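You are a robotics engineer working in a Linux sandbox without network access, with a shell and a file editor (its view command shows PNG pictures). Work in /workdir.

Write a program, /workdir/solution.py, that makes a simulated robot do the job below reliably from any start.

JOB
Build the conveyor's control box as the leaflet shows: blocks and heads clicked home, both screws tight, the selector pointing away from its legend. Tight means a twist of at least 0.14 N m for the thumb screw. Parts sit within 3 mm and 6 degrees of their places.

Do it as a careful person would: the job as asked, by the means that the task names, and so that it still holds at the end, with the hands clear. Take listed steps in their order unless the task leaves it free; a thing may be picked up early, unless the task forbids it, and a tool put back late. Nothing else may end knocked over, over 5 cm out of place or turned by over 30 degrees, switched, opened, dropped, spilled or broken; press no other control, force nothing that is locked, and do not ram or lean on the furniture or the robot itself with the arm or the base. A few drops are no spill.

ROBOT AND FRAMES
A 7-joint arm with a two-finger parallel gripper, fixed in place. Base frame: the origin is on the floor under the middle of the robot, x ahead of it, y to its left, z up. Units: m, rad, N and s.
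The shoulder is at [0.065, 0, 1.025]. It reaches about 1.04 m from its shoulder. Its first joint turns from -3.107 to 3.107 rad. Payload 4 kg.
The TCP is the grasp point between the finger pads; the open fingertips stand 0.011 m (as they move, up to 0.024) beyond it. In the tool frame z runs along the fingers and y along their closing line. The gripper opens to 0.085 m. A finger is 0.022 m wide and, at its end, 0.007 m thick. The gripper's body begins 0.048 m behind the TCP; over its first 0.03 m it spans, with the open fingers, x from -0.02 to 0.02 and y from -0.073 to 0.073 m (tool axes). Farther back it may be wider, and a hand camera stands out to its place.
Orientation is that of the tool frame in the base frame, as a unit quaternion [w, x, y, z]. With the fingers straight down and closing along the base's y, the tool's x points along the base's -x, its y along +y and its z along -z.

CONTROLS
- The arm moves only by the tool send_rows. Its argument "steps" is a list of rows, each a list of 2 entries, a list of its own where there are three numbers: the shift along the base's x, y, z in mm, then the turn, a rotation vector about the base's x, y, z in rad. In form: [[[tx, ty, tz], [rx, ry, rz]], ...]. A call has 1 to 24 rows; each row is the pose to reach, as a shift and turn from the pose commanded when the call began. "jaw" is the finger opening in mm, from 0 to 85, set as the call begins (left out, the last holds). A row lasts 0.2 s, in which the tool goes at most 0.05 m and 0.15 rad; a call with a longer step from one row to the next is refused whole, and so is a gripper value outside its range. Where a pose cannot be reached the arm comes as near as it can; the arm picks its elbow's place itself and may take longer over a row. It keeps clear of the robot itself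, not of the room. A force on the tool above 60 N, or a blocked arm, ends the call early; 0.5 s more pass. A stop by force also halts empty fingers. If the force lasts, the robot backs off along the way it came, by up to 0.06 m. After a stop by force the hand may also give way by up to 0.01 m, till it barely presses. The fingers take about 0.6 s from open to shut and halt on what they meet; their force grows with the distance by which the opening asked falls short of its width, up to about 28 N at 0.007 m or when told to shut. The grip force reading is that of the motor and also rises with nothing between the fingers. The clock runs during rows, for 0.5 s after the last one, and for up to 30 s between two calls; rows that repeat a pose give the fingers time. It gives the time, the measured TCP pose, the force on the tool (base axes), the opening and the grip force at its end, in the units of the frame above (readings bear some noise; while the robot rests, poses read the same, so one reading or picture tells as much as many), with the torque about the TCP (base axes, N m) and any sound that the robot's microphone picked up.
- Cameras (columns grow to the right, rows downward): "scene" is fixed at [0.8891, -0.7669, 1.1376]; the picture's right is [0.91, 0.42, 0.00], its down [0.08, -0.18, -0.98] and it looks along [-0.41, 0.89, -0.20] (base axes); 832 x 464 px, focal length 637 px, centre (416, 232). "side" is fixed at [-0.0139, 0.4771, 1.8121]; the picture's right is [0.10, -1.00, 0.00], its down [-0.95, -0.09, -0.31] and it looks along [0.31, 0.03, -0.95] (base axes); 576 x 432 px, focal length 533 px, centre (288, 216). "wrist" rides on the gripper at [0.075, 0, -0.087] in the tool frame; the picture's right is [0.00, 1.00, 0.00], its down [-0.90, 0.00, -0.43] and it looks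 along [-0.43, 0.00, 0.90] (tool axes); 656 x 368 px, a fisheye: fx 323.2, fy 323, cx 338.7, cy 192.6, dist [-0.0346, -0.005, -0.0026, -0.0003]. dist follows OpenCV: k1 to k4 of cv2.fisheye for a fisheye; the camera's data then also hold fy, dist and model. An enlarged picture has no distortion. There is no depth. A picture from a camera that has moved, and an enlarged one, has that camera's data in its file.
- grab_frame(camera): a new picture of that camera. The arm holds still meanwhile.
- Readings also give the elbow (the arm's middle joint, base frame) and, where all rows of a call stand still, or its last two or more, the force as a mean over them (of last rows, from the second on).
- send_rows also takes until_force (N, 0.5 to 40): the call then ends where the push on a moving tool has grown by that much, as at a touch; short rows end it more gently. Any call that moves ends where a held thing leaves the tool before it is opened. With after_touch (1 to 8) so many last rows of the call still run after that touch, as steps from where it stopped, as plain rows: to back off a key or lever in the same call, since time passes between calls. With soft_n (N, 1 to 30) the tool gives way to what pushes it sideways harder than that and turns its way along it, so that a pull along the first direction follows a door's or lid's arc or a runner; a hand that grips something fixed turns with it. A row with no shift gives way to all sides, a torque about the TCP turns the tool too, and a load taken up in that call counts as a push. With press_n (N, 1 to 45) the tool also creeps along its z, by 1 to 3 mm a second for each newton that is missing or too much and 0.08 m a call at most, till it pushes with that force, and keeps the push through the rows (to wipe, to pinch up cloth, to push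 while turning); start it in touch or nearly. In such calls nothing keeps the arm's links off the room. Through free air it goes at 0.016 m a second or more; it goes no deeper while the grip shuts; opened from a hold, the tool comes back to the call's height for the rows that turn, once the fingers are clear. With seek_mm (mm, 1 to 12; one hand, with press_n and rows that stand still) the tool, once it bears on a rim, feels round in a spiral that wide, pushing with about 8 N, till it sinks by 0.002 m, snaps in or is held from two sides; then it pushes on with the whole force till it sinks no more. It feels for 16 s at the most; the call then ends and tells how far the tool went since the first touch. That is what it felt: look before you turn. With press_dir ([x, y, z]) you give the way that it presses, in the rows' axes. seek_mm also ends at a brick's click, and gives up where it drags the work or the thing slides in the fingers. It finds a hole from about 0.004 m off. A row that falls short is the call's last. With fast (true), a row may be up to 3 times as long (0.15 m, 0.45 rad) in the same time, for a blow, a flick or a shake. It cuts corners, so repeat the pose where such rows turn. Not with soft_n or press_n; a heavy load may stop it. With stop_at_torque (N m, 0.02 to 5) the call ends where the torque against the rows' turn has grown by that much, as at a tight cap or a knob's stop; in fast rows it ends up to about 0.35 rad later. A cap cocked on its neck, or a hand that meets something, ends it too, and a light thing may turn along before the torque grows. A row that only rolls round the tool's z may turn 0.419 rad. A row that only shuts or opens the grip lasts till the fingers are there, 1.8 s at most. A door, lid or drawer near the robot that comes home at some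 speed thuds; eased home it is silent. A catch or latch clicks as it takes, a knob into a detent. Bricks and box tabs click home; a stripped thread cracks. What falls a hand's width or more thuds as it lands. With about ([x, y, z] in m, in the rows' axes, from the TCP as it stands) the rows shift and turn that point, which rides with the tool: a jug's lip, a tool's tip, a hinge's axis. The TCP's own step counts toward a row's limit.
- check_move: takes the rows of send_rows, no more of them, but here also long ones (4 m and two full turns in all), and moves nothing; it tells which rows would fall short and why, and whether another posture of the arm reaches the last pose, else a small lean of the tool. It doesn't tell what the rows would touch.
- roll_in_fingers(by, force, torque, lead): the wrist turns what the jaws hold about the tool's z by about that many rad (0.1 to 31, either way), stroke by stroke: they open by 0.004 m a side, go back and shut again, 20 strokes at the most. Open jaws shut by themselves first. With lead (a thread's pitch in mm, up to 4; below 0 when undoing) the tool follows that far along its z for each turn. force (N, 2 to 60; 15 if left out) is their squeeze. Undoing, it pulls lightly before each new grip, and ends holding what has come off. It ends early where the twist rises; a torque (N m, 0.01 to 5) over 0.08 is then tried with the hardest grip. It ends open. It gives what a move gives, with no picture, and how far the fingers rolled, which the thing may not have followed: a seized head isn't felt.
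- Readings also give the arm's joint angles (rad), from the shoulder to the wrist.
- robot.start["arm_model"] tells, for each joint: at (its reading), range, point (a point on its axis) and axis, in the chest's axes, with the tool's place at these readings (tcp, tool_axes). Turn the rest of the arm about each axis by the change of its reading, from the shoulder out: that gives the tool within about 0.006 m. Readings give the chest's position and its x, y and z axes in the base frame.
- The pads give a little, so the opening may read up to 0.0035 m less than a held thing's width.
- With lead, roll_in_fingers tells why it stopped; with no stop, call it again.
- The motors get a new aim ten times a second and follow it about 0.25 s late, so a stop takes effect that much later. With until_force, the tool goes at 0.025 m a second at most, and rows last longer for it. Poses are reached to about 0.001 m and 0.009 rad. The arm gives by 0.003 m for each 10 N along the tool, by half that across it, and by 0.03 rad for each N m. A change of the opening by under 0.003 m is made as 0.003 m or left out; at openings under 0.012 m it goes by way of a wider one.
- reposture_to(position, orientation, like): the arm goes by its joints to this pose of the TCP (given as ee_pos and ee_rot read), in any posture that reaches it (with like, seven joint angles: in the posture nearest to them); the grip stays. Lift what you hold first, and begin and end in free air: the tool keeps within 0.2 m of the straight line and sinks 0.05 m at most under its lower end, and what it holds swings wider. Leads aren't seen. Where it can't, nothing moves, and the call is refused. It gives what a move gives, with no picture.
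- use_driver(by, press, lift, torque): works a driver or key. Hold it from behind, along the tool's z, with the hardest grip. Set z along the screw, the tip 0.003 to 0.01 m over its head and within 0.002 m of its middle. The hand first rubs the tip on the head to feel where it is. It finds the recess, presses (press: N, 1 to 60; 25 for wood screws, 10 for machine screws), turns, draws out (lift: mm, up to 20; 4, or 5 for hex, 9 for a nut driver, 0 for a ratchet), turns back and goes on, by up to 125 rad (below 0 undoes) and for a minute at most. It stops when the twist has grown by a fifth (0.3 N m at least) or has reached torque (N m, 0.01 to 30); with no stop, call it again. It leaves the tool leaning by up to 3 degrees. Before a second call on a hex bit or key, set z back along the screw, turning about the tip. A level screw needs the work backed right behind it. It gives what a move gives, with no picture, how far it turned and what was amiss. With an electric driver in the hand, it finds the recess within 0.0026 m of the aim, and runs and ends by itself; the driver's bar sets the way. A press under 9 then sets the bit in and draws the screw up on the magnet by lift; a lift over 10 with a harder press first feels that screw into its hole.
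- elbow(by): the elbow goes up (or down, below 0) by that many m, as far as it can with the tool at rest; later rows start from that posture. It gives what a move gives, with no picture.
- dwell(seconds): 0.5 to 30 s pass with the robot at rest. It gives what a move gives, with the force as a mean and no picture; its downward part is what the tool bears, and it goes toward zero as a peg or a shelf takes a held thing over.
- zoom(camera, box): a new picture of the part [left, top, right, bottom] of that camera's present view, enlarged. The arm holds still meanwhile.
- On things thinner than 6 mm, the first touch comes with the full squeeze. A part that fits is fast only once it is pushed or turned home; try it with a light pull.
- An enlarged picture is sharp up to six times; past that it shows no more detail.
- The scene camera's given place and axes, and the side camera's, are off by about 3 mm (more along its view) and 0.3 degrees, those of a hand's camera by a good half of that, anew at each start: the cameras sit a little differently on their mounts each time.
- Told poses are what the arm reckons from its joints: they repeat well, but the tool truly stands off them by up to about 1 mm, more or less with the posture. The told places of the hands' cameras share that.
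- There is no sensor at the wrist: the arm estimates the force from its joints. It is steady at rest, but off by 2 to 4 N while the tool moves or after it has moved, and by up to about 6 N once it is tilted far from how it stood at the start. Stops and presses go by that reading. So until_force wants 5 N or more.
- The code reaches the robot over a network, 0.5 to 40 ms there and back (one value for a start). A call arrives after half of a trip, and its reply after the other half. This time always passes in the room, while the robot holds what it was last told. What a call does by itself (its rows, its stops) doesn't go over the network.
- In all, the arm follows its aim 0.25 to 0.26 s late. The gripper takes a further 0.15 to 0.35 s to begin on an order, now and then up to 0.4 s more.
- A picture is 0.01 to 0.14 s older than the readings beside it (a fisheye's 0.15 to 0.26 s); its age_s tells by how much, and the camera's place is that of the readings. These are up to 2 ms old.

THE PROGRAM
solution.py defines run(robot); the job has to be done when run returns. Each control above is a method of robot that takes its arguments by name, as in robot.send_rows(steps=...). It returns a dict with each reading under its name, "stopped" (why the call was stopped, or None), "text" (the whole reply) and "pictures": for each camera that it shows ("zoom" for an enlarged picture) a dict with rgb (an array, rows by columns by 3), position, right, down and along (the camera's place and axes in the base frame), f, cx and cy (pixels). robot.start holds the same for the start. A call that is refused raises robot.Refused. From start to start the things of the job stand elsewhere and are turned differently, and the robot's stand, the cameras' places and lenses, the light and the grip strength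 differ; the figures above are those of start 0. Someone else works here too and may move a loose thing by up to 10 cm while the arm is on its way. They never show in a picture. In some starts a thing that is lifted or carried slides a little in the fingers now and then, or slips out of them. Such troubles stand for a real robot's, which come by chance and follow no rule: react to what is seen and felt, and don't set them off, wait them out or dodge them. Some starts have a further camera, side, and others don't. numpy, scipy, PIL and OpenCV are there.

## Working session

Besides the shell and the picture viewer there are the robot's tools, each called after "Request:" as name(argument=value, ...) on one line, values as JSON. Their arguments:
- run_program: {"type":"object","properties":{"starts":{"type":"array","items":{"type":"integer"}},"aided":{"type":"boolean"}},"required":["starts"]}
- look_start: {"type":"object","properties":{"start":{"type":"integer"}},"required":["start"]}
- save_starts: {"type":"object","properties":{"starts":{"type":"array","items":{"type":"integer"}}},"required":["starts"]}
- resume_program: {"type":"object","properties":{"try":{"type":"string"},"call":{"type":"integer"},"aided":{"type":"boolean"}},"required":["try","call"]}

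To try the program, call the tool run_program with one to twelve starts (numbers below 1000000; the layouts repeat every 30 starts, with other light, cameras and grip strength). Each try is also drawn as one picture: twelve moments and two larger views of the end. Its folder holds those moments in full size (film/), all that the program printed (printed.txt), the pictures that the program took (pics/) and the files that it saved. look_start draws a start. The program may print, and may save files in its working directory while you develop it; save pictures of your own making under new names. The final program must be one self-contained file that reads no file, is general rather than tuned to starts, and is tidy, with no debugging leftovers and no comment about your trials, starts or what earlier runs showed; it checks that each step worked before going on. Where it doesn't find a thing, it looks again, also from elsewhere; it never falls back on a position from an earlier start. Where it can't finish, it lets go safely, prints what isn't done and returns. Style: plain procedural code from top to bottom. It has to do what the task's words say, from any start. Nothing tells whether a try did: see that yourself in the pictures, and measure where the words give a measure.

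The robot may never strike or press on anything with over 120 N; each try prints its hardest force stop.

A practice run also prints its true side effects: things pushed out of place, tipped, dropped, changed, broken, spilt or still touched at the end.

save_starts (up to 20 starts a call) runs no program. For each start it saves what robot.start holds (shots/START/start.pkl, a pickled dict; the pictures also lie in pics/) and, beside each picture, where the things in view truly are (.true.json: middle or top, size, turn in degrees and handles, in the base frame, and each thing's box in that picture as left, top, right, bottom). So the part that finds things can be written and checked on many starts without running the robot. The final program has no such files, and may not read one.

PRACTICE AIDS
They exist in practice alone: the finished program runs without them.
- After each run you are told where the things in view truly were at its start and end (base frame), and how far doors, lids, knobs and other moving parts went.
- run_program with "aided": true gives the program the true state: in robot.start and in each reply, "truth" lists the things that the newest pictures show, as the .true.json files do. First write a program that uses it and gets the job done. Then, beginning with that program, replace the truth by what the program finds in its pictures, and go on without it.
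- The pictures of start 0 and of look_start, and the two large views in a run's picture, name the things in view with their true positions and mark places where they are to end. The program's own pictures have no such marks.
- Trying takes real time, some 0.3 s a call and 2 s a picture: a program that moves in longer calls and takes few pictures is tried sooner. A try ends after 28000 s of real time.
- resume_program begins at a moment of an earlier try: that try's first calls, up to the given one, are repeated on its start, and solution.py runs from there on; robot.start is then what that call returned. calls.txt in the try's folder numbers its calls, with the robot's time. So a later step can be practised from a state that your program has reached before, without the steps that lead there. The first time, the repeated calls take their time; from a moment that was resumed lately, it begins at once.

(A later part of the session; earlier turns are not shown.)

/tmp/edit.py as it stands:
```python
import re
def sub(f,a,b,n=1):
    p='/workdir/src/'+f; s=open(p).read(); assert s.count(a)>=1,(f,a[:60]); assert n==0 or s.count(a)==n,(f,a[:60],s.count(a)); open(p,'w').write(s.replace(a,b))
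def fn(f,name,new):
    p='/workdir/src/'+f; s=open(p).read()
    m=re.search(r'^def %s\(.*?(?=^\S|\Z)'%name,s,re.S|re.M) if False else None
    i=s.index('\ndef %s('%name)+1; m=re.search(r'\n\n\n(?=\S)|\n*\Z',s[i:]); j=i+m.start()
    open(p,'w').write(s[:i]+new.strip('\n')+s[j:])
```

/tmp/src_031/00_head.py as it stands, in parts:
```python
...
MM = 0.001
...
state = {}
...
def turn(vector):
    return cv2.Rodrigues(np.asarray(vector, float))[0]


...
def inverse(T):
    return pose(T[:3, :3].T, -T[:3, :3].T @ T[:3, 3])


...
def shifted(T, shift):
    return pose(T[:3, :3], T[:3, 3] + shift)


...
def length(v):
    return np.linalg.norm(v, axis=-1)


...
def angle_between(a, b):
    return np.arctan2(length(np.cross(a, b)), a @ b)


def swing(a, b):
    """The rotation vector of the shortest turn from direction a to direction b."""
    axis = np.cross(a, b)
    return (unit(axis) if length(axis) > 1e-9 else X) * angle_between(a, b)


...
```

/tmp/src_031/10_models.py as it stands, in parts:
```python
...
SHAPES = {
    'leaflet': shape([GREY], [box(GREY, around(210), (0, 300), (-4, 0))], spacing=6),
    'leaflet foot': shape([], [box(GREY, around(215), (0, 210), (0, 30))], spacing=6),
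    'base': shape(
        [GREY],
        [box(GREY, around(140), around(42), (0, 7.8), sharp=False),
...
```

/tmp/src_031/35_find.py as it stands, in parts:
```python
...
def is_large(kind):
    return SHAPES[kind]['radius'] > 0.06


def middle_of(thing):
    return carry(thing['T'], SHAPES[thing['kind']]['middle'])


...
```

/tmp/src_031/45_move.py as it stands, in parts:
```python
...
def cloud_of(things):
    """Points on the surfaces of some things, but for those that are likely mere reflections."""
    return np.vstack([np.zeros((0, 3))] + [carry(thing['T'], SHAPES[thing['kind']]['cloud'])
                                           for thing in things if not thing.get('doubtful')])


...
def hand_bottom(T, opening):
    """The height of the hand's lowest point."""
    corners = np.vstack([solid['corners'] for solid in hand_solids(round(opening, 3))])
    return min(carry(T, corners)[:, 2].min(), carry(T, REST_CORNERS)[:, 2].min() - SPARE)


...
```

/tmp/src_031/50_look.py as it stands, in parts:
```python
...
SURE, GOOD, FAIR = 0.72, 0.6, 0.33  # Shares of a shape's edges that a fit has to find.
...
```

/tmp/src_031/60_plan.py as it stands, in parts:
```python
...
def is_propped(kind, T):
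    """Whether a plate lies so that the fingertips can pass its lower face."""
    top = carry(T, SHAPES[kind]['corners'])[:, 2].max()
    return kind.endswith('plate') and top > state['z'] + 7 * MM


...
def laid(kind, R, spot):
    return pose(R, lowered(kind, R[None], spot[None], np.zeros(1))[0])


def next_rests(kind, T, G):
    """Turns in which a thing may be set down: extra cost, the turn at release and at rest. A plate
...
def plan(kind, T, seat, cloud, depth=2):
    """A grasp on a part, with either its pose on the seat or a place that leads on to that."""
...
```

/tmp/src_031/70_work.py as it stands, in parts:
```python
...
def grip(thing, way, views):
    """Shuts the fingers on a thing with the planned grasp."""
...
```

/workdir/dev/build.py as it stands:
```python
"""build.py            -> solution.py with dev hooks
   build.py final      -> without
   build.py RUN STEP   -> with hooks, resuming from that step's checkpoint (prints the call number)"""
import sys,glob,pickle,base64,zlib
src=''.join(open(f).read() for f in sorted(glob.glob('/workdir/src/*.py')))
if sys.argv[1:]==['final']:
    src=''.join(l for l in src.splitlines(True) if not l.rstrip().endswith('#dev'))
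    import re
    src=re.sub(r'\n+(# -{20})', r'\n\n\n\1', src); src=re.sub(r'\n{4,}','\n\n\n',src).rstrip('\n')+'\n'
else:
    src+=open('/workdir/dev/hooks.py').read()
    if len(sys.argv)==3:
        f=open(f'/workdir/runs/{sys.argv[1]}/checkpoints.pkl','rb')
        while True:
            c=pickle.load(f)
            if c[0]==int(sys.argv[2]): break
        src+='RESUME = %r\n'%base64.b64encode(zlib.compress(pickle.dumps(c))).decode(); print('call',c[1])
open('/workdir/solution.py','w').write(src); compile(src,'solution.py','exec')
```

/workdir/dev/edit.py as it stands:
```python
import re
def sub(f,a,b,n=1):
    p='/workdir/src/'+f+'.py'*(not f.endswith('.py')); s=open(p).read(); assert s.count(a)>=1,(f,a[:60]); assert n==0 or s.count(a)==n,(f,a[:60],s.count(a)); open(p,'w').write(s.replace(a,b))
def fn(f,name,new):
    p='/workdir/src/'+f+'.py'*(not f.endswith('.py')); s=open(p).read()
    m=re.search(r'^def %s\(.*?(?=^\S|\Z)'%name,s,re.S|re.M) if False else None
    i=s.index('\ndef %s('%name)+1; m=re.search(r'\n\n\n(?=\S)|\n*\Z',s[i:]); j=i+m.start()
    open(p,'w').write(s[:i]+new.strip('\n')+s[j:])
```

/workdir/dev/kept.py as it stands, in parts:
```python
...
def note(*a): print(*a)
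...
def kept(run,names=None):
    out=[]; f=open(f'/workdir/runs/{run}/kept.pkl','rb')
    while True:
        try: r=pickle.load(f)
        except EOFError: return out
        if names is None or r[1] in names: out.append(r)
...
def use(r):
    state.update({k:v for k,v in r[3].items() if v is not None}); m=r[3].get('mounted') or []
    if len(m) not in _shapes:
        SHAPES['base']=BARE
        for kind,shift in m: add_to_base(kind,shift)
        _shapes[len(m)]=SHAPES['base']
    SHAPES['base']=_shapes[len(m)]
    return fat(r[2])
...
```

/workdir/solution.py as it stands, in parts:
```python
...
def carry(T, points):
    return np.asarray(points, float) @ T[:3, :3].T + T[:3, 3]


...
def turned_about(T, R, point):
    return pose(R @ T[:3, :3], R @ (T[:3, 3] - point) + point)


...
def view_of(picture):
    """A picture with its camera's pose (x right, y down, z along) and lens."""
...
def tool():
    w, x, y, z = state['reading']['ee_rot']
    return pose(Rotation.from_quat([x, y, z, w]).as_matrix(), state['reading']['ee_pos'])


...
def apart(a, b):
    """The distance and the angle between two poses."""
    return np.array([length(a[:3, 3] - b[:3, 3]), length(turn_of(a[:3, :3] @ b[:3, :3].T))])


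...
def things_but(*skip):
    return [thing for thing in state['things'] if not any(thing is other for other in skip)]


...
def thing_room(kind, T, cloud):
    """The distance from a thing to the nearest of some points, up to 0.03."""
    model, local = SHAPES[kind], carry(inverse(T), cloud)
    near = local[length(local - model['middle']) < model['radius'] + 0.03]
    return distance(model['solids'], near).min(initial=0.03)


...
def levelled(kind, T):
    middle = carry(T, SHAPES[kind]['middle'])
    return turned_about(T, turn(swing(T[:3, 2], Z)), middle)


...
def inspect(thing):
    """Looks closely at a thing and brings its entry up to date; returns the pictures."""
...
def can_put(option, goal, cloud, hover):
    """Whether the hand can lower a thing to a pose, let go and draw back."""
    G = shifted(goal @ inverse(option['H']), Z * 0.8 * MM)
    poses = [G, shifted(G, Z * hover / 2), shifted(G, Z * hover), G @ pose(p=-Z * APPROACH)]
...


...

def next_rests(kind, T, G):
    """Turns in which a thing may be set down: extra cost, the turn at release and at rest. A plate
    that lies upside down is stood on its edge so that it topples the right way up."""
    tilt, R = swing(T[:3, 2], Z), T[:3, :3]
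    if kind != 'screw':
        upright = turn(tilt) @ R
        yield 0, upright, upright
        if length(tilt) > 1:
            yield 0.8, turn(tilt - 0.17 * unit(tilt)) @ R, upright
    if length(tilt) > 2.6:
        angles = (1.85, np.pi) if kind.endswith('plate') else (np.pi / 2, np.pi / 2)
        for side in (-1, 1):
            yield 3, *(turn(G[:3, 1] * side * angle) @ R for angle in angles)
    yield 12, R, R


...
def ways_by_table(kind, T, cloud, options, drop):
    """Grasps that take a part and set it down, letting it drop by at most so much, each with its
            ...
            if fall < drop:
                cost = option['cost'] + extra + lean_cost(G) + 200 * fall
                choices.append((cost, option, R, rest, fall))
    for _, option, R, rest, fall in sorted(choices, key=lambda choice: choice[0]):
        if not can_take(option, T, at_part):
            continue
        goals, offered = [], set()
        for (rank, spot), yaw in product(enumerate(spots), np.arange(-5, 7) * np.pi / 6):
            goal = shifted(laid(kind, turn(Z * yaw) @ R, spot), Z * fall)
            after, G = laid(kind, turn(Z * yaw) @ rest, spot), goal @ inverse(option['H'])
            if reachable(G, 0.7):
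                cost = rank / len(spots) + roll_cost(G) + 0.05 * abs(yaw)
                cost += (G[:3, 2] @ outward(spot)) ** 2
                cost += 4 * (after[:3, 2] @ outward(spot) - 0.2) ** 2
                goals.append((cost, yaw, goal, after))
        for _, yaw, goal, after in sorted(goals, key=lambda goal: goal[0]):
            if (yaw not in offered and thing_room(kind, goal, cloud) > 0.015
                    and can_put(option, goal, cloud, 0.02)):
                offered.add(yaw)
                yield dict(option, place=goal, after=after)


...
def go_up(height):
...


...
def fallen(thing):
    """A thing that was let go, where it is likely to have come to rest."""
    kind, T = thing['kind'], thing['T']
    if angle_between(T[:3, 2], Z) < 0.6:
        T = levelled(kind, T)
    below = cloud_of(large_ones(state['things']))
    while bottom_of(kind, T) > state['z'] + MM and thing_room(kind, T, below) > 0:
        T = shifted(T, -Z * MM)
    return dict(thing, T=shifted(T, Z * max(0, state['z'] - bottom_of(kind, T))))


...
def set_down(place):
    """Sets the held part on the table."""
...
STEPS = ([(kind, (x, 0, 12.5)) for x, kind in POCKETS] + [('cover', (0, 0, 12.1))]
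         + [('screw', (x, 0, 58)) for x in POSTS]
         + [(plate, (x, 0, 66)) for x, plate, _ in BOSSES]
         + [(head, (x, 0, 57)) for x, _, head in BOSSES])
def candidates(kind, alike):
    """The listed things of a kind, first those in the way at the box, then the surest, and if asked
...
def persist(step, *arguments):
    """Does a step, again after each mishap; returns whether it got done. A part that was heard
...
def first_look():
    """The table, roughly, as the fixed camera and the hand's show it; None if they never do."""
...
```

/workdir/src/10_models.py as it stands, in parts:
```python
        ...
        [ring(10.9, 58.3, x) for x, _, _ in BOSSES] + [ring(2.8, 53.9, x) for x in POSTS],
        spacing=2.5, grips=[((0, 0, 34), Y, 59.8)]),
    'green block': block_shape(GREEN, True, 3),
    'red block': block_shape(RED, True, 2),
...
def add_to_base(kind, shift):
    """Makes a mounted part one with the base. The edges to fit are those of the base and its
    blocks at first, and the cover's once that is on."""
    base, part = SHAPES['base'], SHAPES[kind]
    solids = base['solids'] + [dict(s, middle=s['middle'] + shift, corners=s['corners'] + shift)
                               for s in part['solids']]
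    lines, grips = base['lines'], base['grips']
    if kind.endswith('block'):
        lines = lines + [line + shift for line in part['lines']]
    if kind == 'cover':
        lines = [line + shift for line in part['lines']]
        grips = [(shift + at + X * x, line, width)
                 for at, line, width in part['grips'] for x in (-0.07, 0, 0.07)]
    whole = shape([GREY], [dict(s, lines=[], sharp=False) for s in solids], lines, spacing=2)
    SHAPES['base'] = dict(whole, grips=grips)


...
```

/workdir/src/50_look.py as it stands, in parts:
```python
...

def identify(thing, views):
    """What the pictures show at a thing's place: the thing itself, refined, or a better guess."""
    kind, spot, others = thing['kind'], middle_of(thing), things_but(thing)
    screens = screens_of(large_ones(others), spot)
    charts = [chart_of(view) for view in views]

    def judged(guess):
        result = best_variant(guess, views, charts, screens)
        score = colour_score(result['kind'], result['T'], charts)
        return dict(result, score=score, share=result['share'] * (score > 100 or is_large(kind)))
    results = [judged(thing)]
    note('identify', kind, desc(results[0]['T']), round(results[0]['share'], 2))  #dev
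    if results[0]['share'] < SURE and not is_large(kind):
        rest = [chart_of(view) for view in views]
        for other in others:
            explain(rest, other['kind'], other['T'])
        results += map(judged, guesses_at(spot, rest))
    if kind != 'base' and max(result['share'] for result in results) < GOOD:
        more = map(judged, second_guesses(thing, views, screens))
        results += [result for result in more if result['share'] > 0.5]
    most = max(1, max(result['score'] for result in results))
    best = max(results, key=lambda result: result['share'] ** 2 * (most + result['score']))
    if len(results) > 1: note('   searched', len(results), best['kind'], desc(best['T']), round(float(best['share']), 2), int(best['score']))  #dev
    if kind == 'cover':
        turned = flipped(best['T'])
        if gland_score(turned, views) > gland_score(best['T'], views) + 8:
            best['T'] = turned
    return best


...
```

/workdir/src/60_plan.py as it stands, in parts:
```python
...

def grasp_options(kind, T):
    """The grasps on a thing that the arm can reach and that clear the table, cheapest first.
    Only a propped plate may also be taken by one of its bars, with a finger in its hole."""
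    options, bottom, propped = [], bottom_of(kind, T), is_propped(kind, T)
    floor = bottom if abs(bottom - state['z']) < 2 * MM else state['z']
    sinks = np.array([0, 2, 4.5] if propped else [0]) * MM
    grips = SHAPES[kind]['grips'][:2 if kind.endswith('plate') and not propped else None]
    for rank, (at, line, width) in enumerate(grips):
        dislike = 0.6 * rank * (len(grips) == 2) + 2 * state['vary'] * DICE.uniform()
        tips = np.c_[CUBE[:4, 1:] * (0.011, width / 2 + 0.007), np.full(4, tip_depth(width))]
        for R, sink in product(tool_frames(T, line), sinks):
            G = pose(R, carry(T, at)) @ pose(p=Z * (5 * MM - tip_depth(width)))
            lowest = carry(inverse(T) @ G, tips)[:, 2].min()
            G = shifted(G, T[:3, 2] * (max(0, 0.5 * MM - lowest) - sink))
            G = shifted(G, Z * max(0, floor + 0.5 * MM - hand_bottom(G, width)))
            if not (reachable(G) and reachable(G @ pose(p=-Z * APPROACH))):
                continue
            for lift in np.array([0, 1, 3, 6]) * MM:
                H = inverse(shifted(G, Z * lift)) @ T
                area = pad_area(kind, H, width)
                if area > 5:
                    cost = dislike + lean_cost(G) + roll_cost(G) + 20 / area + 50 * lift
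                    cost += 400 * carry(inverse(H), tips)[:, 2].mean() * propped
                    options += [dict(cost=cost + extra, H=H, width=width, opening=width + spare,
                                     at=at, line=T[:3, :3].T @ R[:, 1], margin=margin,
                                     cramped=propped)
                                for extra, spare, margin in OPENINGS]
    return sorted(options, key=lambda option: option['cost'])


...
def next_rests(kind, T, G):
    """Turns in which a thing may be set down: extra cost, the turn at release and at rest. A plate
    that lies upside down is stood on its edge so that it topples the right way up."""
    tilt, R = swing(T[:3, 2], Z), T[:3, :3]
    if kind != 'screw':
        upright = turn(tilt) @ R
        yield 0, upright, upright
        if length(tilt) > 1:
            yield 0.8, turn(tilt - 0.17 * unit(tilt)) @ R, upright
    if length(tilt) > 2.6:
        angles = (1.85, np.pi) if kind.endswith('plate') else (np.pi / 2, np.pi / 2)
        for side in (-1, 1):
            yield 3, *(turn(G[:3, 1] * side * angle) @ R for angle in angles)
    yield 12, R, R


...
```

```bash
cd /workdir; export OPENBLAS_NUM_THREADS=1; cat > /tmp/e.py <<'EOF'
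exec(open('/workdir/dev/edit.py').read())
sub('10_models', "        spacing=2.5, grips=[((0, 0, 34), Y, 59.8)]),\n",
"""        spacing=2.5, grips=[((0, 0, 34), Y, 59.8), ((0, 0, 6), Y, 59.8),
                            ((0, -24, 27), Z, 53.9), ((0, 24, 27), Z, 53.9)]),
""")
sub('10_models', "for at, line, width in part['grips'] for x in", "for at, line, width in part['grips'][:1] for x in")
sub('50_look', """def identify(thing, views):
""", """def rolled_over(thing):
    \"\"\"A long thing where it is thought to be: upright, on either side and upside down.\"\"\"
    heading = turn(Z * np.arctan2(thing['T'][1, 0], thing['T'][0, 0]))
    return [dict(thing, T=laid(thing['kind'], heading @ turn(X * roll), middle_of(thing)))
            for roll in np.arange(4) * np.pi / 2]


def identify(thing, views):
""")
sub('50_look', """    if results[0]['share'] < SURE and not is_large(kind):
""", """    if kind == 'cover' and (results[0]['share'] < GOOD or results[0]['T'][2, 2] < 0.7):
        upright, *lying = map(judged, rolled_over(thing))
        note('   rolls', [round(float(r['share']), 2) for r in [upright] + lying])  #dev
        results += [upright] + [result for result in lying if result['share'] > 0.55]
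        if upright['share'] > GOOD:
            results = [upright]
    if results[0]['share'] < SURE and not is_large(kind):
""")
sub('60_plan', '''def grasp_options(kind, T):
    """The grasps on a thing that the arm can reach and that clear the table, cheapest first.
    Only a propped plate may also be taken by one of its bars, with a finger in its hole."""
''', '''def grips_of(kind, T):
    """The grips that suit the way a thing lies. The cover is taken across its uppermost side, and
    only a propped plate may also be taken by one of its bars, with a finger in its hole."""
    grips, up = SHAPES[kind]['grips'], T[2, :3]
    if kind == 'cover':
        return [max(grips, key=lambda grip: up @ grip[0] - 0.05 * abs(up @ grip[1]))]
    return grips[:2] if kind.endswith('plate') and not is_propped(kind, T) else grips


def grasp_options(kind, T):
    """The grasps on a thing that the arm can reach and that clear the table, cheapest first."""
''')
sub('60_plan', """    sinks = np.array([0, 2, 4.5] if propped else [0]) * MM
    grips = SHAPES[kind]['grips'][:2 if kind.endswith('plate') and not propped else None]
""", """    sinks, grips = np.array([0, 2, 4.5] if propped else [0]) * MM, grips_of(kind, T)
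""")
sub('60_plan', "G = shifted(G, T[:3, 2] * (max(0, 0.5 * MM - lowest) - sink))", "G = shifted(G, T[:3, 2] * (max(0, 0.5 * MM - lowest) - sink) * (line[2] == 0))")
sub('60_plan', '''    """Turns in which a thing may be set down: extra cost, the turn at release and at rest. A plate
    that lies upside down is stood on its edge so that it topples the right way up."""
    tilt, R = swing(T[:3, 2], Z), T[:3, :3]
    if kind != 'screw':
''', '''    """Turns in which a thing may be set down: extra cost, the turn at release and at rest. A plate
    that lies upside down is stood on its edge so that it topples the right way up, and a lying
    cover is tipped over a long edge."""
    tilt, R = swing(T[:3, 2], Z), T[:3, :3]
    if kind == 'cover' and length(tilt) > 0.8:
        for side in (-1, 1):
            angles = (1.2 if length(tilt) > 2.6 else 1.05, np.pi / 2)
            release, rest = (turn(R[:, 0] * side * angle) @ R for angle in angles)
            if rest[2, 2] > R[2, 2] + 0.5:
                yield 0, release, rest
    elif kind != 'screw':
''')
sub('60_plan', "    if length(tilt) > 2.6:\n        angles = (1.85", "    if length(tilt) > 2.6 and kind != 'cover':\n        angles = (1.85")
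EOF
python3 /tmp/e.py; cat > /tmp/v.py <<'EOF'
exec(open('/workdir/dev/kept.py').read())
r=[r for r in kept('031_start120',['inspect']) if r[0]==285][0]
views,thing,others=use(r)
state.update(things=[thing]+others, base=[o for o in others if o['kind']=='base'][0], vary=0, held=None)
def desc(T): return '%s yaw %.1f tilt %.1f' % ((T[:3, 3] * 1000).round(1), np.degrees(np.arctan2(T[1, 0], T[0, 0])), np.degrees(angle_between(Z, T[:3, 2])))
t=time.time(); res=identify(thing,views); print(desc(res['T']),res['share'],time.time()-t)
seat=np.array([0,0,12.1])*MM; cloud=cloud_of(others)
for T in [res['T']]+[x['T'] for x in rolled_over(res)]:
    opts=grasp_options('cover',T); o=opts[0]; G=T@inverse(o['H'])
    print(desc(T),len(opts),o['at'],o['width'],[round((state['z']-hand_bottom(laid('cover',R,T[:3,3])@inverse(o['H']),o['width']))*1000,1) for _,R,_ in next_rests('cover',T,G)])
    t=time.time(); way=plan('cover',T,seat,cloud); print('  ',time.time()-t, way and (round(way['cost'],2), 'place' in way and (desc(way['place']),desc(way['after']),desc(way['place']@inverse(way['H'])))))
EOF
python3 /tmp/v.py
```

```text
identify cover [568.3 344.7 745.9] yaw -19.1 tilt 0.0 0.27
   rolls [0.27, 0.68, 0.58, 0.8]
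   searched 5 cover [558.7 316.5 768.9] yaw -19.1 tilt 89.9 0.8 17491
[558.7 316.5 768.9] yaw -19.1 tilt 89.9 0.7954595843100228 8.7753324508667
[558.7 316.5 768.9] yaw -19.1 tilt 89.9 208 [ 0.    -0.024  0.027] 0.053899999999999997 [np.float64(-16.3), np.float64(-49.8)]
   0.8051836490631104 (np.float64(0.1), ('[383.  275.2 755.9] yaw 40.9 tilt 29.7', '[373.5 286.2 741.2] yaw 40.9 tilt 0.6', '[396.4 259.3 798.9] yaw 41.3 tilt 119.7'))
[568.3 344.  740.1] yaw -19.1 tilt 0.0 208 [0.    0.    0.034] 0.0598 [np.float64(-29.0), np.float64(-29.0)]
   0.4264645576477051 (np.float64(0.06), False)
[577.8 371.6 769.9] yaw -19.1 tilt 90.0 224 [0.    0.024 0.027] 0.053899999999999997 [np.float64(-15.4), np.float64(-48.8)]
   0.8579833507537842 (np.float64(0.1), ('[421.1 354.3 754.9] yaw 40.9 tilt 29.8', '[430.6 343.3 740.1] yaw 40.9 tilt 0.0', '[407.6 369.9 798. ] yaw 40.9 tilt 119.8'))
[568.3 344.  798.4] yaw -19.1 tilt 180.0 208 [0.    0.    0.006] 0.0598 [np.float64(1.1), np.float64(1.1), np.float64(-47.3)]
   2.1203768253326416 (np.float64(0.28), ('[362.4 294.1 787.5] yaw 40.9 tilt 111.2', '[363.7 292.7 769.9] yaw 40.9 tilt 90.0', '[369.2 286.3 791.5] yaw 40.9 tilt 111.2'))
[558.7 316.5 769.9] yaw -19.1 tilt 90.0 208 [ 0.    -0.024  0.027] 0.053899999999999997 [np.float64(-15.4), np.float64(-48.8)]
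   0.7661023139953613 (np.float64(0.1), ('[382.8 275.  754.9] yaw 40.9 tilt 29.8', '[373.3 286.  740.1] yaw 40.9 tilt 0.0', '[396.4 259.4 798. ] yaw 40.9 tilt 119.8'))
```

```bash
cd /workdir; export OPENBLAS_NUM_THREADS=1; cat > dev/cover_test.py <<'EOF'


def tip(thing, side):
    global next_rests, grips_of
    views = inspect(thing)
    saved = next_rests, grips_of
    def rests(kind, T, G):
        R = T[:3, :3]
        yield 0, turn(R[:, 0] * side * 0.96) @ R, turn(R[:, 0] * side * np.pi / 2) @ R
    next_rests = rests
    if thing['T'][2, 2] > 0.7:
        grips_of = lambda kind, T: [(np.array([0, 0, 0.047]), Y, 0.0598)]
    way = next(ways_by_table('cover', thing['T'], cloud_of(things_but(thing)), grasp_options('cover', thing['T']), 0.002))
    next_rests, grips_of = saved
    grip(thing, way, views); go_up(0.02); set_down(way['place'])
    state['things'][-1]['T'] = way['after']
    note('TIPPED', desc(way['after']))
    return state['things'][-1]
def run(robot):
    lens = view_of(robot.start['pictures']['wrist'])
    state.update(robot=robot, reading=robot.start, aim=None, snaps=0, pops=0, held=None, lens=lens,
                 z=0.74, base={}, things=[], calibrated=False, mount_error=np.eye(4),
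                 left={kind: SHAPES[kind]['count'] for kind, _ in STEPS})
    state.update(mount=inverse(tool()) @ lens['told'], table=first_look())
    persist(get_ready)
    number = int(robot.start['pictures']['wrist']['rgb'].sum())
    thing = candidates('cover', False)[0]
    side = 1 if number % 2 else -1
    for _ in range(1 + number // 2 % 2):
        thing = tip(thing, side)
    note('#### side', side, 'times', 1 + number // 2 % 2)
    print('side', side, 'times', 1 + number // 2 % 2)
    state['things'] = things_but(thing)
    print(persist(fetch_and_mount, 'cover', np.array([0, 0, 12.1]) * MM))
EOF
python3 dev/build.py; cat dev/cover_test.py >> solution.py
```

```text
(no output)
```

Request:
run_program(starts=[1,2,4,7,9,10])

```text
start 1: the program crashed; ended at 195 s after 80 calls; force stops 0; side effects: none; picture: runs/032_start1/film.png
truly, at the start (base frame, m): control box base middle [0.527, 0.123, 0.771], turned -85.0 degrees; control box cover middle [0.679, -0.284, 0.769], turned 70.0 degrees; green legend plate middle [0.448, 0.323, 0.742], turned -35.0 degrees; white legend plate middle [0.42, 0.262, 0.742], turned 129.0 degrees; yellow legend plate middle [0.497, 0.418, 0.742], turned -23.0 degrees; green contact block middle [0.443, 0.578, 0.756], turned 40.0 degrees; lamp block middle [0.554, 0.643, 0.756], turned 118.0 degrees; green contact block middle [0.341, 0.485, 0.756], turned 40.0 degrees; green contact block middle [0.646, 0.226, 0.756], turned -124.0 degrees; red contact block middle [0.634, 0.305, 0.756], turned -71.0 degrees; red contact block middle [0.436, 0.48, 0.756], turned -80.0 degrees; terminal block middle [0.359, 0.19, 0.754], turned -22.0 degrees; thumb screw middle [0.569, -0.138, 0.754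], turned -147.0 degrees; thumb screw middle [0.376, 0.055, 0.754], turned -86.0 degrees; green button head middle [0.342, -0.086, 0.754], turned -132.0 degrees; selector head middle [0.394, -0.363, 0.761], turned 70.0 degrees
truly, at the end (base frame, m): control box base middle [0.527, 0.123, 0.771], turned -85.0 degrees; control box cover middle [0.656, -0.109, 0.77], turned 160.0 degrees; green legend plate middle [0.448, 0.323, 0.742], turned -35.0 degrees; white legend plate middle [0.42, 0.262, 0.742], turned 129.0 degrees; yellow legend plate middle [0.497, 0.418, 0.742], turned -23.0 degrees; green contact block middle [0.443, 0.578, 0.756], turned 40.0 degrees; lamp block middle [0.554, 0.643, 0.756], turned 118.0 degrees; green contact block middle [0.341, 0.485, 0.756], turned 40.0 degrees; green contact block middle [0.646, 0.226, 0.756], turned -124.0 degrees; red contact block middle [0.634, 0.305, 0.756], turned -71.0 degrees; red contact block middle [0.436, 0.48, 0.756], turned -80.0 degrees; terminal block middle [0.359, 0.19, 0.754], turned -22.0 degrees; thumb screw middle [0.569, -0.138, 0.754], turned -147.0 degrees; thumb screw middle [0.376, 0.055, 0.754], turned -86.0 degrees; green button head middle [0.342, -0.086, 0.754], turned -132.0 degrees; selector head middle [0.394, -0.363, 0.761], turned 70.0 degrees
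Traceback (most recent call last):
  File "solution.py", line 2354, in run
    thing = tip(thing, side)
  File "solution.py", line 2329, in tip
    views = inspect(thing)
  File "solution.py", line 1413, in inspect
    raise Mishap(f"the {thing['kind']} is not where it was")
<run_path>.Mishap: the cover is not where it was

start 2: the program ran to its end; ended at 390 s after 156 calls; force stops 0; side effects: none; picture: runs/032_start2/film.png
truly, at the start (base frame, m): control box base middle [0.459, 0.05, 0.771], turned -91.0 degrees; control box cover middle [0.61, -0.174, 0.769], turned -96.0 degrees; green legend plate middle [0.423, 0.513, 0.742], turned 164.0 degrees; white legend plate middle [0.57, -0.005, 0.742], turned -88.0 degrees; yellow legend plate middle [0.345, 0.474, 0.742], turned 18.0 degrees; green contact block middle [0.371, 0.139, 0.756], turned -131.0 degrees; lamp block middle [0.55, 0.108, 0.756], turned -45.0 degrees; green contact block middle [0.427, 0.276, 0.756], turned 165.0 degrees; green contact block middle [0.306, 0.153, 0.756], turned -154.0 degrees; red contact block middle [0.379, 0.382, 0.756], turned 57.0 degrees; red contact block middle [0.311, 0.346, 0.756], turned -17.0 degrees; terminal block middle [0.374, 0.198, 0.754], turned -151.0 degrees; thumb screw middle [0.367, -0.028, 0.754], turned -63.0 degrees; thumb screw middle [0.373, 0.02, 0.754], turned -115.0 degrees; green button head middle [0.511, -0.331, 0.754], turned -105.0 degrees; selector head middle [0.339, -0.196, 0.761], turned -120.0 degrees
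truly, at the end (base frame, m): control box base middle [0.459, 0.05, 0.771], turned -91.0 degrees; control box cover middle [0.458, 0.039, 0.781], turned -91.0 degrees; green legend plate middle [0.423, 0.513, 0.742], turned 164.0 degrees; white legend plate middle [0.57, -0.005, 0.742], turned -88.0 degrees; yellow legend plate middle [0.345, 0.474, 0.742], turned 18.0 degrees; green contact block middle [0.371, 0.139, 0.756], turned -131.0 degrees; lamp block middle [0.55, 0.108, 0.756], turned -45.0 degrees; green contact block middle [0.427, 0.276, 0.756], turned 165.0 degrees; green contact block middle [0.306, 0.153, 0.756], turned -154.0 degrees; red contact block middle [0.379, 0.382, 0.756], turned 57.0 degrees; red contact block middle [0.311, 0.346, 0.756], turned -17.0 degrees; terminal block middle [0.374, 0.198, 0.754], turned -151.0 degrees; thumb screw middle [0.367, -0.028, 0.754], turned -63.0 degrees; thumb screw middle [0.373, 0.02, 0.754], turned -115.0 degrees; green button head middle [0.511, -0.331, 0.754], turned -105.0 degrees; selector head middle [0.339, -0.196, 0.761], turned -120.0 degrees
side 1 times 1
True

start 4: the program ran to its end; ended at 390 s after 152 calls; force stops 0; side effects: none; picture: runs/032_start4/film.png
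truly, at the start (base frame, m): control box base middle [0.554, 0.135, 0.771], turned 178.0 degrees; control box cover middle [0.699, -0.093, 0.769], turned -101.0 degrees; green legend plate middle [0.502, 0.496, 0.742], turned -132.0 degrees; white legend plate middle [0.849, 0.341, 0.742], turned -38.0 degrees; yellow legend plate middle [0.804, 0.394, 0.745], turned 111.0 degrees; green contact block middle [0.493, 0.297, 0.756], turned -40.0 degrees; lamp block middle [0.519, 0.002, 0.756], turned -132.0 degrees; green contact block middle [0.623, 0.329, 0.756], turned -158.0 degrees; green contact block middle [0.536, 0.389, 0.756], turned 68.0 degrees; red contact block middle [0.535, 0.23, 0.756], turned -40.0 degrees; red contact block middle [0.439, 0.222, 0.756], turned 79.0 degrees; terminal block middle [0.605, 0.4, 0.754], turned -24.0 degrees; thumb screw middle [0.501, -0.102, 0.754], turned -31.0 degrees; thumb screw middle [0.6, 0.046, 0.754], turned 54.0 degrees; green button head middle [0.467, -0.276, 0.754], turned -25.0 degrees; selector head middle [0.667, -0.384, 0.761], turned 31.0 degrees
truly, at the end (base frame, m): control box base middle [0.554, 0.135, 0.771], turned 178.0 degrees; control box cover middle [0.543, 0.136, 0.781], turned 178.0 degrees; green legend plate middle [0.502, 0.496, 0.742], turned -132.0 degrees; white legend plate middle [0.849, 0.341, 0.742], turned -38.0 degrees; yellow legend plate middle [0.804, 0.394, 0.745], turned 111.0 degrees; green contact block middle [0.493, 0.297, 0.756], turned -40.0 degrees; lamp block middle [0.519, 0.002, 0.756], turned -132.0 degrees; green contact block middle [0.623, 0.329, 0.756], turned -158.0 degrees; green contact block middle [0.536, 0.389, 0.756], turned 68.0 degrees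; red contact block middle [0.535, 0.23, 0.756], turned -40.0 degrees; red contact block middle [0.439, 0.222, 0.756], turned 79.0 degrees; terminal block middle [0.605, 0.4, 0.754], turned -24.0 degrees; thumb screw middle [0.501, -0.102, 0.754], turned -31.0 degrees; thumb screw middle [0.6, 0.046, 0.754], turned 54.0 degrees; green button head middle [0.467, -0.276, 0.754], turned -25.0 degrees; selector head middle [0.667, -0.384, 0.761], turned 31.0 degrees
side 1 times 1
True

start 7: the program ran to its end; ended at 414 s after 155 calls; force stops 0; side effects: none; picture: runs/032_start7/film.png
truly, at the start (base frame, m): control box base middle [0.439, 0.467, 0.771], turned 39.0 degrees; control box cover middle [0.713, 0.297, 0.769], turned -43.0 degrees; green legend plate middle [0.22, 0.834, 0.742], turned -47.0 degrees; white legend plate middle [0.494, 0.37, 0.742], turned -87.0 degrees; yellow legend plate middle [0.201, 0.414, 0.742], turned 68.0 degrees; green contact block middle [0.166, 0.679, 0.756], turned 39.0 degrees; lamp block middle [0.129, 0.515, 0.756], turned -88.0 degrees; green contact block middle [0.222, 0.61, 0.756], turned -161.0 degrees; green contact block middle [0.328, 0.314, 0.756], turned -159.0 degrees; red contact block middle [0.136, 0.63, 0.756], turned 23.0 degrees; red contact block middle [0.127, 0.777, 0.756], turned 102.0 degrees; terminal block middle [0.393, 0.57, 0.754], turned -153.0 degrees; thumb screw middle [0.737, 0.424, 0.754], turned -5.0 degrees; thumb screw middle [0.557, 0.198, 0.754], turned 55.0 degrees; green button head middle [0.643, 0.02, 0.754], turned -72.0 degrees; selector head middle [0.499, 0.156, 0.761], turned 57.0 degrees
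truly, at the end (base frame, m): control box base middle [0.439, 0.467, 0.771], turned 39.0 degrees; control box cover middle [0.448, 0.474, 0.781], turned 39.0 degrees; green legend plate middle [0.22, 0.834, 0.742], turned -47.0 degrees; white legend plate middle [0.494, 0.37, 0.742], turned -87.0 degrees; yellow legend plate middle [0.195, 0.413, 0.742], turned 68.0 degrees; green contact block middle [0.166, 0.679, 0.756], turned 39.0 degrees; lamp block middle [0.129, 0.515, 0.756], turned -88.0 degrees; green contact block middle [0.222, 0.61, 0.756], turned -161.0 degrees; green contact block middle [0.328, 0.314, 0.756], turned -159.0 degrees; red contact block middle [0.136, 0.63, 0.756], turned 23.0 degrees; red contact block middle [0.127, 0.777, 0.756], turned 102.0 degrees; terminal block middle [0.393, 0.57, 0.754], turned -153.0 degrees; thumb screw middle [0.737, 0.424, 0.754], turned -5.0 degrees; thumb screw middle [0.557, 0.198, 0.754], turned 55.0 degrees; green button head middle [0.643, 0.02, 0.754], turned -72.0 degrees; selector head middle [0.499, 0.156, 0.761], turned 57.0 degrees
side 1 times 1
True

start 9: the program crashed; ended at 174 s after 72 calls; force stops 0; side effects: none; picture: runs/032_start9/film.png
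truly, at the start (base frame, m): control box base middle [0.287, 0.496, 0.771], turned -132.0 degrees; control box cover middle [0.673, 0.33, 0.769], turned 40.0 degrees; green legend plate middle [-0.072, 0.57, 0.742], turned 59.0 degrees; white legend plate middle [0.315, 0.668, 0.742], turned 30.0 degrees; yellow legend plate middle [0.133, 0.478, 0.742], turned 70.0 degrees; green contact block middle [0.109, 0.353, 0.756], turned 145.0 degrees; lamp block middle [0.071, 0.524, 0.756], turned 173.0 degrees; green contact block middle [0.186, 0.321, 0.756], turned 64.0 degrees; green contact block middle [0.238, 0.24, 0.756], turned -6.0 degrees; red contact block middle [0.087, 0.608, 0.756], turned 21.0 degrees; red contact block middle [0.021, 0.618, 0.756], turned -151.0 degrees; terminal block middle [0.138, 0.829, 0.754], turned 36.0 degrees; thumb screw middle [0.52, 0.451, 0.754], turned 119.0 degrees; thumb screw middle [0.362, 0.133, 0.754], turned -128.0 degrees; green button head middle [0.515, 0.064, 0.754], turned -136.0 degrees; selector head middle [0.326, 0.273, 0.761], turned 61.0 degrees
truly, at the end (base frame, m): control box base middle [0.287, 0.496, 0.771], turned -132.0 degrees; control box cover middle [0.664, 0.038, 0.77], turned -170.0 degrees; green legend plate middle [-0.072, 0.57, 0.742], turned 59.0 degrees; white legend plate middle [0.315, 0.668, 0.742], turned 30.0 degrees; yellow legend plate middle [0.133, 0.478, 0.742], turned 70.0 degrees; green contact block middle [0.109, 0.353, 0.756], turned 145.0 degrees; lamp block middle [0.071, 0.524, 0.756], turned 173.0 degrees; green contact block middle [0.186, 0.321, 0.756], turned 64.0 degrees; green contact block middle [0.238, 0.24, 0.756], turned -6.0 degrees; red contact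 block middle [0.087, 0.608, 0.756], turned 21.0 degrees; red contact block middle [0.021, 0.618, 0.756], turned -151.0 degrees; terminal block middle [0.138, 0.829, 0.754], turned 36.0 degrees; thumb screw middle [0.52, 0.451, 0.754], turned 119.0 degrees; thumb screw middle [0.362, 0.133, 0.754], turned -128.0 degrees; green button head middle [0.515, 0.064, 0.754], turned -136.0 degrees; selector head middle [0.326, 0.273, 0.761], turned 61.0 degrees
Traceback (most recent call last):
  File "solution.py", line 2354, in run
    thing = tip(thing, side)
  File "solution.py", line 2329, in tip
    views = inspect(thing)
  File "solution.py", line 1413, in inspect
    raise Mishap(f"the {thing['kind']} is not where it was")
<run_path>.Mishap: the cover is not where it was

start 10: the program crashed; ended at 169 s after 73 calls; force stops 0; side effects: none; picture: runs/032_start10/film.png
truly, at the start (base frame, m): control box base middle [0.39, 0.477, 0.771], turned 45.0 degrees; control box cover middle [0.436, 0.337, 0.769], turned 38.0 degrees; green legend plate middle [0.168, 0.823, 0.745], turned -175.0 degrees; white legend plate middle [0.285, 0.641, 0.75], turned -137.0 degrees; yellow legend plate middle [0.059, 0.735, 0.742], turned -26.0 degrees; green contact block middle [0.014, 0.588, 0.756], turned 89.0 degrees; lamp block middle [0.246, 0.787, 0.756], turned -118.0 degrees; green contact block middle [0.204, 0.469, 0.756], turned -31.0 degrees; green contact block middle [0.148, 0.471, 0.756], turned 105.0 degrees; red contact block middle [0.165, 0.396, 0.756], turned -5.0 degrees; red contact block middle [0.222, 0.557, 0.756], turned 122.0 degrees; terminal block middle [0.132, 0.548, 0.754], turned 40.0 degrees; thumb screw middle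 [0.457, 0.215, 0.754], turned 30.0 degrees; thumb screw middle [0.294, 0.325, 0.754], turned 3.0 degrees; green button head middle [0.468, 0.091, 0.754], turned -146.0 degrees; selector head middle [0.563, 0.501, 0.761], turned 99.0 degrees
truly, at the end (base frame, m): control box base middle [0.39, 0.477, 0.771], turned 45.0 degrees; control box cover middle [0.423, 0.369, 0.77], turned 38.0 degrees; green legend plate middle [0.168, 0.823, 0.745], turned -175.0 degrees; white legend plate middle [0.285, 0.641, 0.75], turned -137.0 degrees; yellow legend plate middle [0.059, 0.735, 0.742], turned -26.0 degrees; green contact block middle [0.014, 0.588, 0.756], turned 89.0 degrees; lamp block middle [0.246, 0.787, 0.756], turned -118.0 degrees; green contact block middle [0.204, 0.469, 0.756], turned -31.0 degrees; green contact block middle [0.148, 0.471, 0.756], turned 105.0 degrees; red contact block middle [0.165, 0.396, 0.756], turned -5.0 degrees; red contact block middle [0.222, 0.557, 0.756], turned 122.0 degrees; terminal block middle [0.132, 0.548, 0.754], turned 40.0 degrees; thumb screw middle [0.457, 0.215, 0.754], turned 30.0 degrees; thumb screw middle [0.294, 0.325, 0.754], turned 3.0 degrees; green button head middle [0.468, 0.091, 0.754], turned -146.0 degrees; selector head middle [0.563, 0.501, 0.761], turned 99.0 degrees
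Traceback (most recent call last):
  File "solution.py", line 2354, in run
    thing = tip(thing, side)
  File "solution.py", line 2329, in tip
    views = inspect(thing)
  File "solution.py", line 1413, in inspect
    raise Mishap(f"the {thing['kind']} is not where it was")
<run_path>.Mishap: the cover is not where it was
```

```bash
cd /workdir; for s in 2 7 9; do echo == $s; sed -n '/TIPPED/,$p' runs/032_start$s/log.txt | cut -c1-170; done
```

```text
== 2
73 TIPPED [ 617.2 -113.4  770.1] yaw -5.5 tilt 90.0
73 #### side 1 times 1
77 identify base [459.3  49.3 740.3] yaw -90.8 tilt 0.0 0.86
99 survey [('leaflet', '[712.4 165.1 746.8] yaw -88.7 tilt 60.0', 77130), ('cover', '[ 612.6 -164.6  744.8] yaw -5.5 tilt 0.0', 11982), ('drilled rack', '[ 438.1 -270.9  
103 identify cover [ 612.7 -164.5  746. ] yaw -5.4 tilt 0.0 0.27
103    rolls [0.27, 0.75, 0.5, 0.23]
103    searched 3 cover [ 615.5 -135.2  769.8] yaw -5.4 tilt 89.6 0.75 19470
103 seated? [182.2 158.9  17.4] yaw 85.4 tilt 89.6 rise -65.9 47.2
103 plan 0.09 width 54/68 lean 0.01 roll 0.19 [ 615.7 -128.1  754.9] yaw -5.4 tilt 29.4
104 elbow [ 0.05  0.87  0.66  1.3  -0.53  1.15  0.55] [0.383, 0.0099, 1.295]
106 before grip [-0.04 -0.44  0.  ] 0.86
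109 gripped 53.9 37.7 [-1.2, 1.3, 10.0] [-0.14  0.03  0.1 ]
111 elbow [0.34 0.87 0.62 1.29 0.08 1.12 0.01] [0.3679, 0.1031, 1.2921]
114 in hand [ 0.8 -1.1  8. ] [-0.2  0.1  0.2] 0.87 0.71
119 touch [-0.11 -0.35 -4.  ] [1.4, 1.7, -1.6]
127 identify cover [ 613.3 -142.5  740.3] yaw -6.0 tilt 0.0 0.13
127    rolls [0.13, 0.12, 0.14, 0.13]
127    searched 7 cover [ 616.1 -114.8  740.3] yaw -6.0 tilt 0.0 0.74 17913
131 identify cover [ 616.3 -114.7  740.2] yaw -6.1 tilt 0.0 0.77
131 seated? [161.7 159.4 -12.2] yaw 84.8 tilt 0.0 rise -12.2 -12.1
131 plan 0.14 width 60/74 lean 0.0 roll 0.1 False
133 before grip [-0.13  0.29  0.  ] 0.75
138 gripped 60.1 37.6 [-0.5, 0.4, 1.8] [-0.14 -0.18  0.14]
141 base [ 0.15 -0.52] -0.12 0.71 2
143 in hand [-0.1 -0.4  0. ] [0.  0.1 0.1] 0.66 0.66
149 touch [-0.08 -0.03 -0.14] [-0.9, 0.6, -1.8]
156 identify cover [459.   49.2 752.2] yaw -90.9 tilt 0.0 0.68
156 seated? [-0.   0.2 -0.1] yaw 0.1 tilt 0.0 rise -0.1 -0.1
== 7
76 TIPPED [302.1 477.7 770.4] yaw -103.5 tilt 90.0
76 #### side 1 times 1
81 identify base [438.6 466.2 740.5] yaw 38.6 tilt 0.0 0.77
103 survey [('leaflet', '[561.5 622.5 744.7] yaw -39.0 tilt 60.0', 68162), ('cover', '[247.  491.4 747.5] yaw -102.3 tilt 0.0', 11934), ('drilled rack', '[641.  189.  741
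107 identify cover [246.8 490.4 748.5] yaw -102.3 tilt 1.2 0.27
107    rolls [0.2, 0.74, 0.49, 0.24]
107    searched 3 cover [275.6 484.6 772.4] yaw -102.3 tilt 89.5 0.74 18559
107 seated? [-115.9  116.1   19.8] yaw -140.9 tilt 89.5 rise -65.7 51.9
107 plan 0.09 width 54/68 lean 0.01 roll 0.16 [255.  466.5 757.4] yaw 77.7 tilt 29.3
109 before grip [0.04 0.5  0.  ] 0.78
113 gripped 54.0 44.9 [-0.9, -0.8, 0.7] [0.29 0.13 0.17]
117 in hand [-0.1  0.3  0.1] [-0.1 -1.  -0.3] 0.72 0.72
120 touch [-0.35  0.07 -2.82] [-0.9, 2.0, 0.5]
128 identify cover [267.9 460.6 741.9] yaw 74.6 tilt 0.0 0.12
128    rolls [0.12, 0.1, 0.1, 0.12]
128    searched 5 cover [245.8 466.5 742.3] yaw 76.6 tilt 3.9 0.73 16463
132 identify cover [245.3 466.  742.4] yaw 76.6 tilt 4.0 0.7
132 seated? [-151.2  120.6  -10.3] yaw 38.0 tilt 4.0 rise -12.6 -8.1
132 plan 0.09 width 60/74 lean 0.07 roll 0.19 False
134 before grip [0.2  0.34 0.  ] 0.74
137 gripped 60.0 44.4 [-0.7, -1.2, 0.4] [0.16 0.14 0.36]
140 base [0.19 0.18] -0.06 0.71 2
142 in hand [0.4 0.4 0.1] [-0.1 -0.2  0.1] 0.68 0.68
148 touch [ 0.11  0.62 -0.1 ] [-0.8, -0.9, -0.3]
155 identify cover [438.8 466.9 752.4] yaw 38.7 tilt 0.0 0.65
155 seated? [ 0.3  0.3 -0.2] yaw 0.1 tilt 0.0 rise -0.3 -0.2
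== 9
65 TIPPED [665.8  87.6 770.9] yaw -169.7 tilt 90.0
66 elbow [ 0.06  1.03  0.66  0.94 -0.96  1.64 -1.67] [0.4222, 0.0151, 1.2381]
70 elbow [ 0.78  1.    0.69  0.97  0.    1.4  -1.64] [0.3171, 0.2449, 1.2498]
72 identify cover [667.3  83.8 770.2] yaw -170.2 tilt 87.7 0.18
72    rolls [0.15, 0.28, 0.24, 0.18]
72    searched 2 cover [667.3  83.8 770.2] yaw -170.2 tilt 87.7 0.18 10064
```

```bash
cd /workdir; export OPENBLAS_NUM_THREADS=1; cat > /tmp/e.py <<'EOF'
exec(open('/workdir/dev/edit.py').read())
sub('60_plan', '''def next_rests(kind, T, G):
''', '''def toppled(kind, T, R):
    """A thing's pose after it has tipped over its lowest corner into a new turn."""
    corners = carry(T, SHAPES[kind]['corners'])
    return turned_about(T, R @ T[:3, :3].T, corners[corners[:, 2].argmin()])


def next_rests(kind, T, G):
''')
sub('60_plan', """            goal = shifted(laid(kind, turn(Z * yaw) @ R, spot), Z * fall)
            after, G = laid(kind, turn(Z * yaw) @ rest, spot), goal @ inverse(option['H'])
""", """            landed = laid(kind, turn(Z * yaw) @ R, spot)
            goal, after = shifted(landed, Z * fall), toppled(kind, landed, turn(Z * yaw) @ rest)
            G = goal @ inverse(option['H'])
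""")
sub('60_plan', """            if (yaw not in offered and thing_room(kind, goal, cloud) > 0.015
                    and can_put(option, goal, cloud, 0.02)):
""", """            if (yaw not in offered and thing_room(kind, goal, cloud) > 0.015
                    and thing_room(kind, after, cloud) > 0.01
                    and can_put(option, goal, cloud, 0.02)):
""")
sub('70_work', """    if angle_between(T[:3, 2], Z) < 0.6:
        T = levelled(kind, T)
    below""", """    if kind == 'cover':
        nearest = min((rest['T'] for rest in rolled_over(thing)), key=lambda rest: apart(rest, T)[1])
        T = toppled(kind, T, nearest[:3, :3])
    elif angle_between(T[:3, 2], Z) < 0.6:
        T = levelled(kind, T)
    below""")
EOF
python3 /tmp/e.py; python3 /tmp/v.py | tail -10
sed -i "s/    views = inspect(thing)/    thing, views = find('cover', np.array([0, 0, 12.1]) * MM)/; /state\['things'\]\[-1\]\['T'\] = way/d; s/1 + number \/\/ 2 % 2/2/g" dev/cover_test.py; python3 dev/build.py final;  awk 'length>100' solution.py; python3 dev/build.py; cat dev/cover_test.py >> solution.py
```

```text
[558.7 316.5 768.9] yaw -19.1 tilt 89.9 208 [ 0.    -0.024  0.027] 0.053899999999999997 [np.float64(-16.3), np.float64(-49.8)]
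   0.9059178829193115 (np.float64(0.1), ('[383.  275.2 755.9] yaw 40.9 tilt 29.7', '[385.6 272.4 741.1] yaw 40.9 tilt 0.6', '[396.4 259.3 798.9] yaw 41.3 tilt 119.7'))
[568.3 344.  740.1] yaw -19.1 tilt 0.0 208 [0.    0.    0.034] 0.0598 [np.float64(-29.0), np.float64(-29.0)]
   0.4597346782684326 (np.float64(0.06), False)
[577.8 371.6 769.9] yaw -19.1 tilt 90.0 224 [0.    0.024 0.027] 0.053899999999999997 [np.float64(-15.4), np.float64(-48.8)]
   0.9253907203674316 (np.float64(0.1), ('[421.1 354.3 754.9] yaw 40.9 tilt 29.8', '[418.5 357.2 740.1] yaw 40.9 tilt 0.0', '[407.6 369.9 798. ] yaw 40.9 tilt 119.8'))
[568.3 344.  798.4] yaw -19.1 tilt 180.0 208 [0.    0.    0.006] 0.0598 [np.float64(1.1), np.float64(1.1), np.float64(-47.3)]
   2.561124801635742 (np.float64(0.28), ('[362.4 294.1 787.5] yaw 40.9 tilt 111.2', '[371.9 283.2 769.9] yaw 40.9 tilt 90.0', '[369.2 286.3 791.5] yaw 40.9 tilt 111.2'))
[558.7 316.5 769.9] yaw -19.1 tilt 90.0 208 [ 0.    -0.024  0.027] 0.053899999999999997 [np.float64(-15.4), np.float64(-48.8)]
   0.8836779594421387 (np.float64(0.1), ('[382.8 275.  754.9] yaw 40.9 tilt 29.8', '[385.4 272.  740.1] yaw 40.9 tilt 0.0', '[396.4 259.4 798. ] yaw 40.9 tilt 119.8'))
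        nearest = min((rest['T'] for rest in rolled_over(thing)), key=lambda rest: apart(rest, T)[1])
```

```bash
cd /workdir; cat > /tmp/e.py <<'EOF'
exec(open('/workdir/dev/edit.py').read())
sub('70_work', """        nearest = min((rest['T'] for rest in rolled_over(thing)), key=lambda rest: apart(rest, T)[1])
        T = toppled(kind, T, nearest[:3, :3])
""", """        nearest = min(rolled_over(thing), key=lambda rest: apart(rest['T'], T)[1])
        T = toppled(kind, T, nearest['T'][:3, :3])
""")
EOF
python3 /tmp/e.py; python3 dev/build.py; cat dev/cover_test.py >> solution.py
```

```text
(no output)
```

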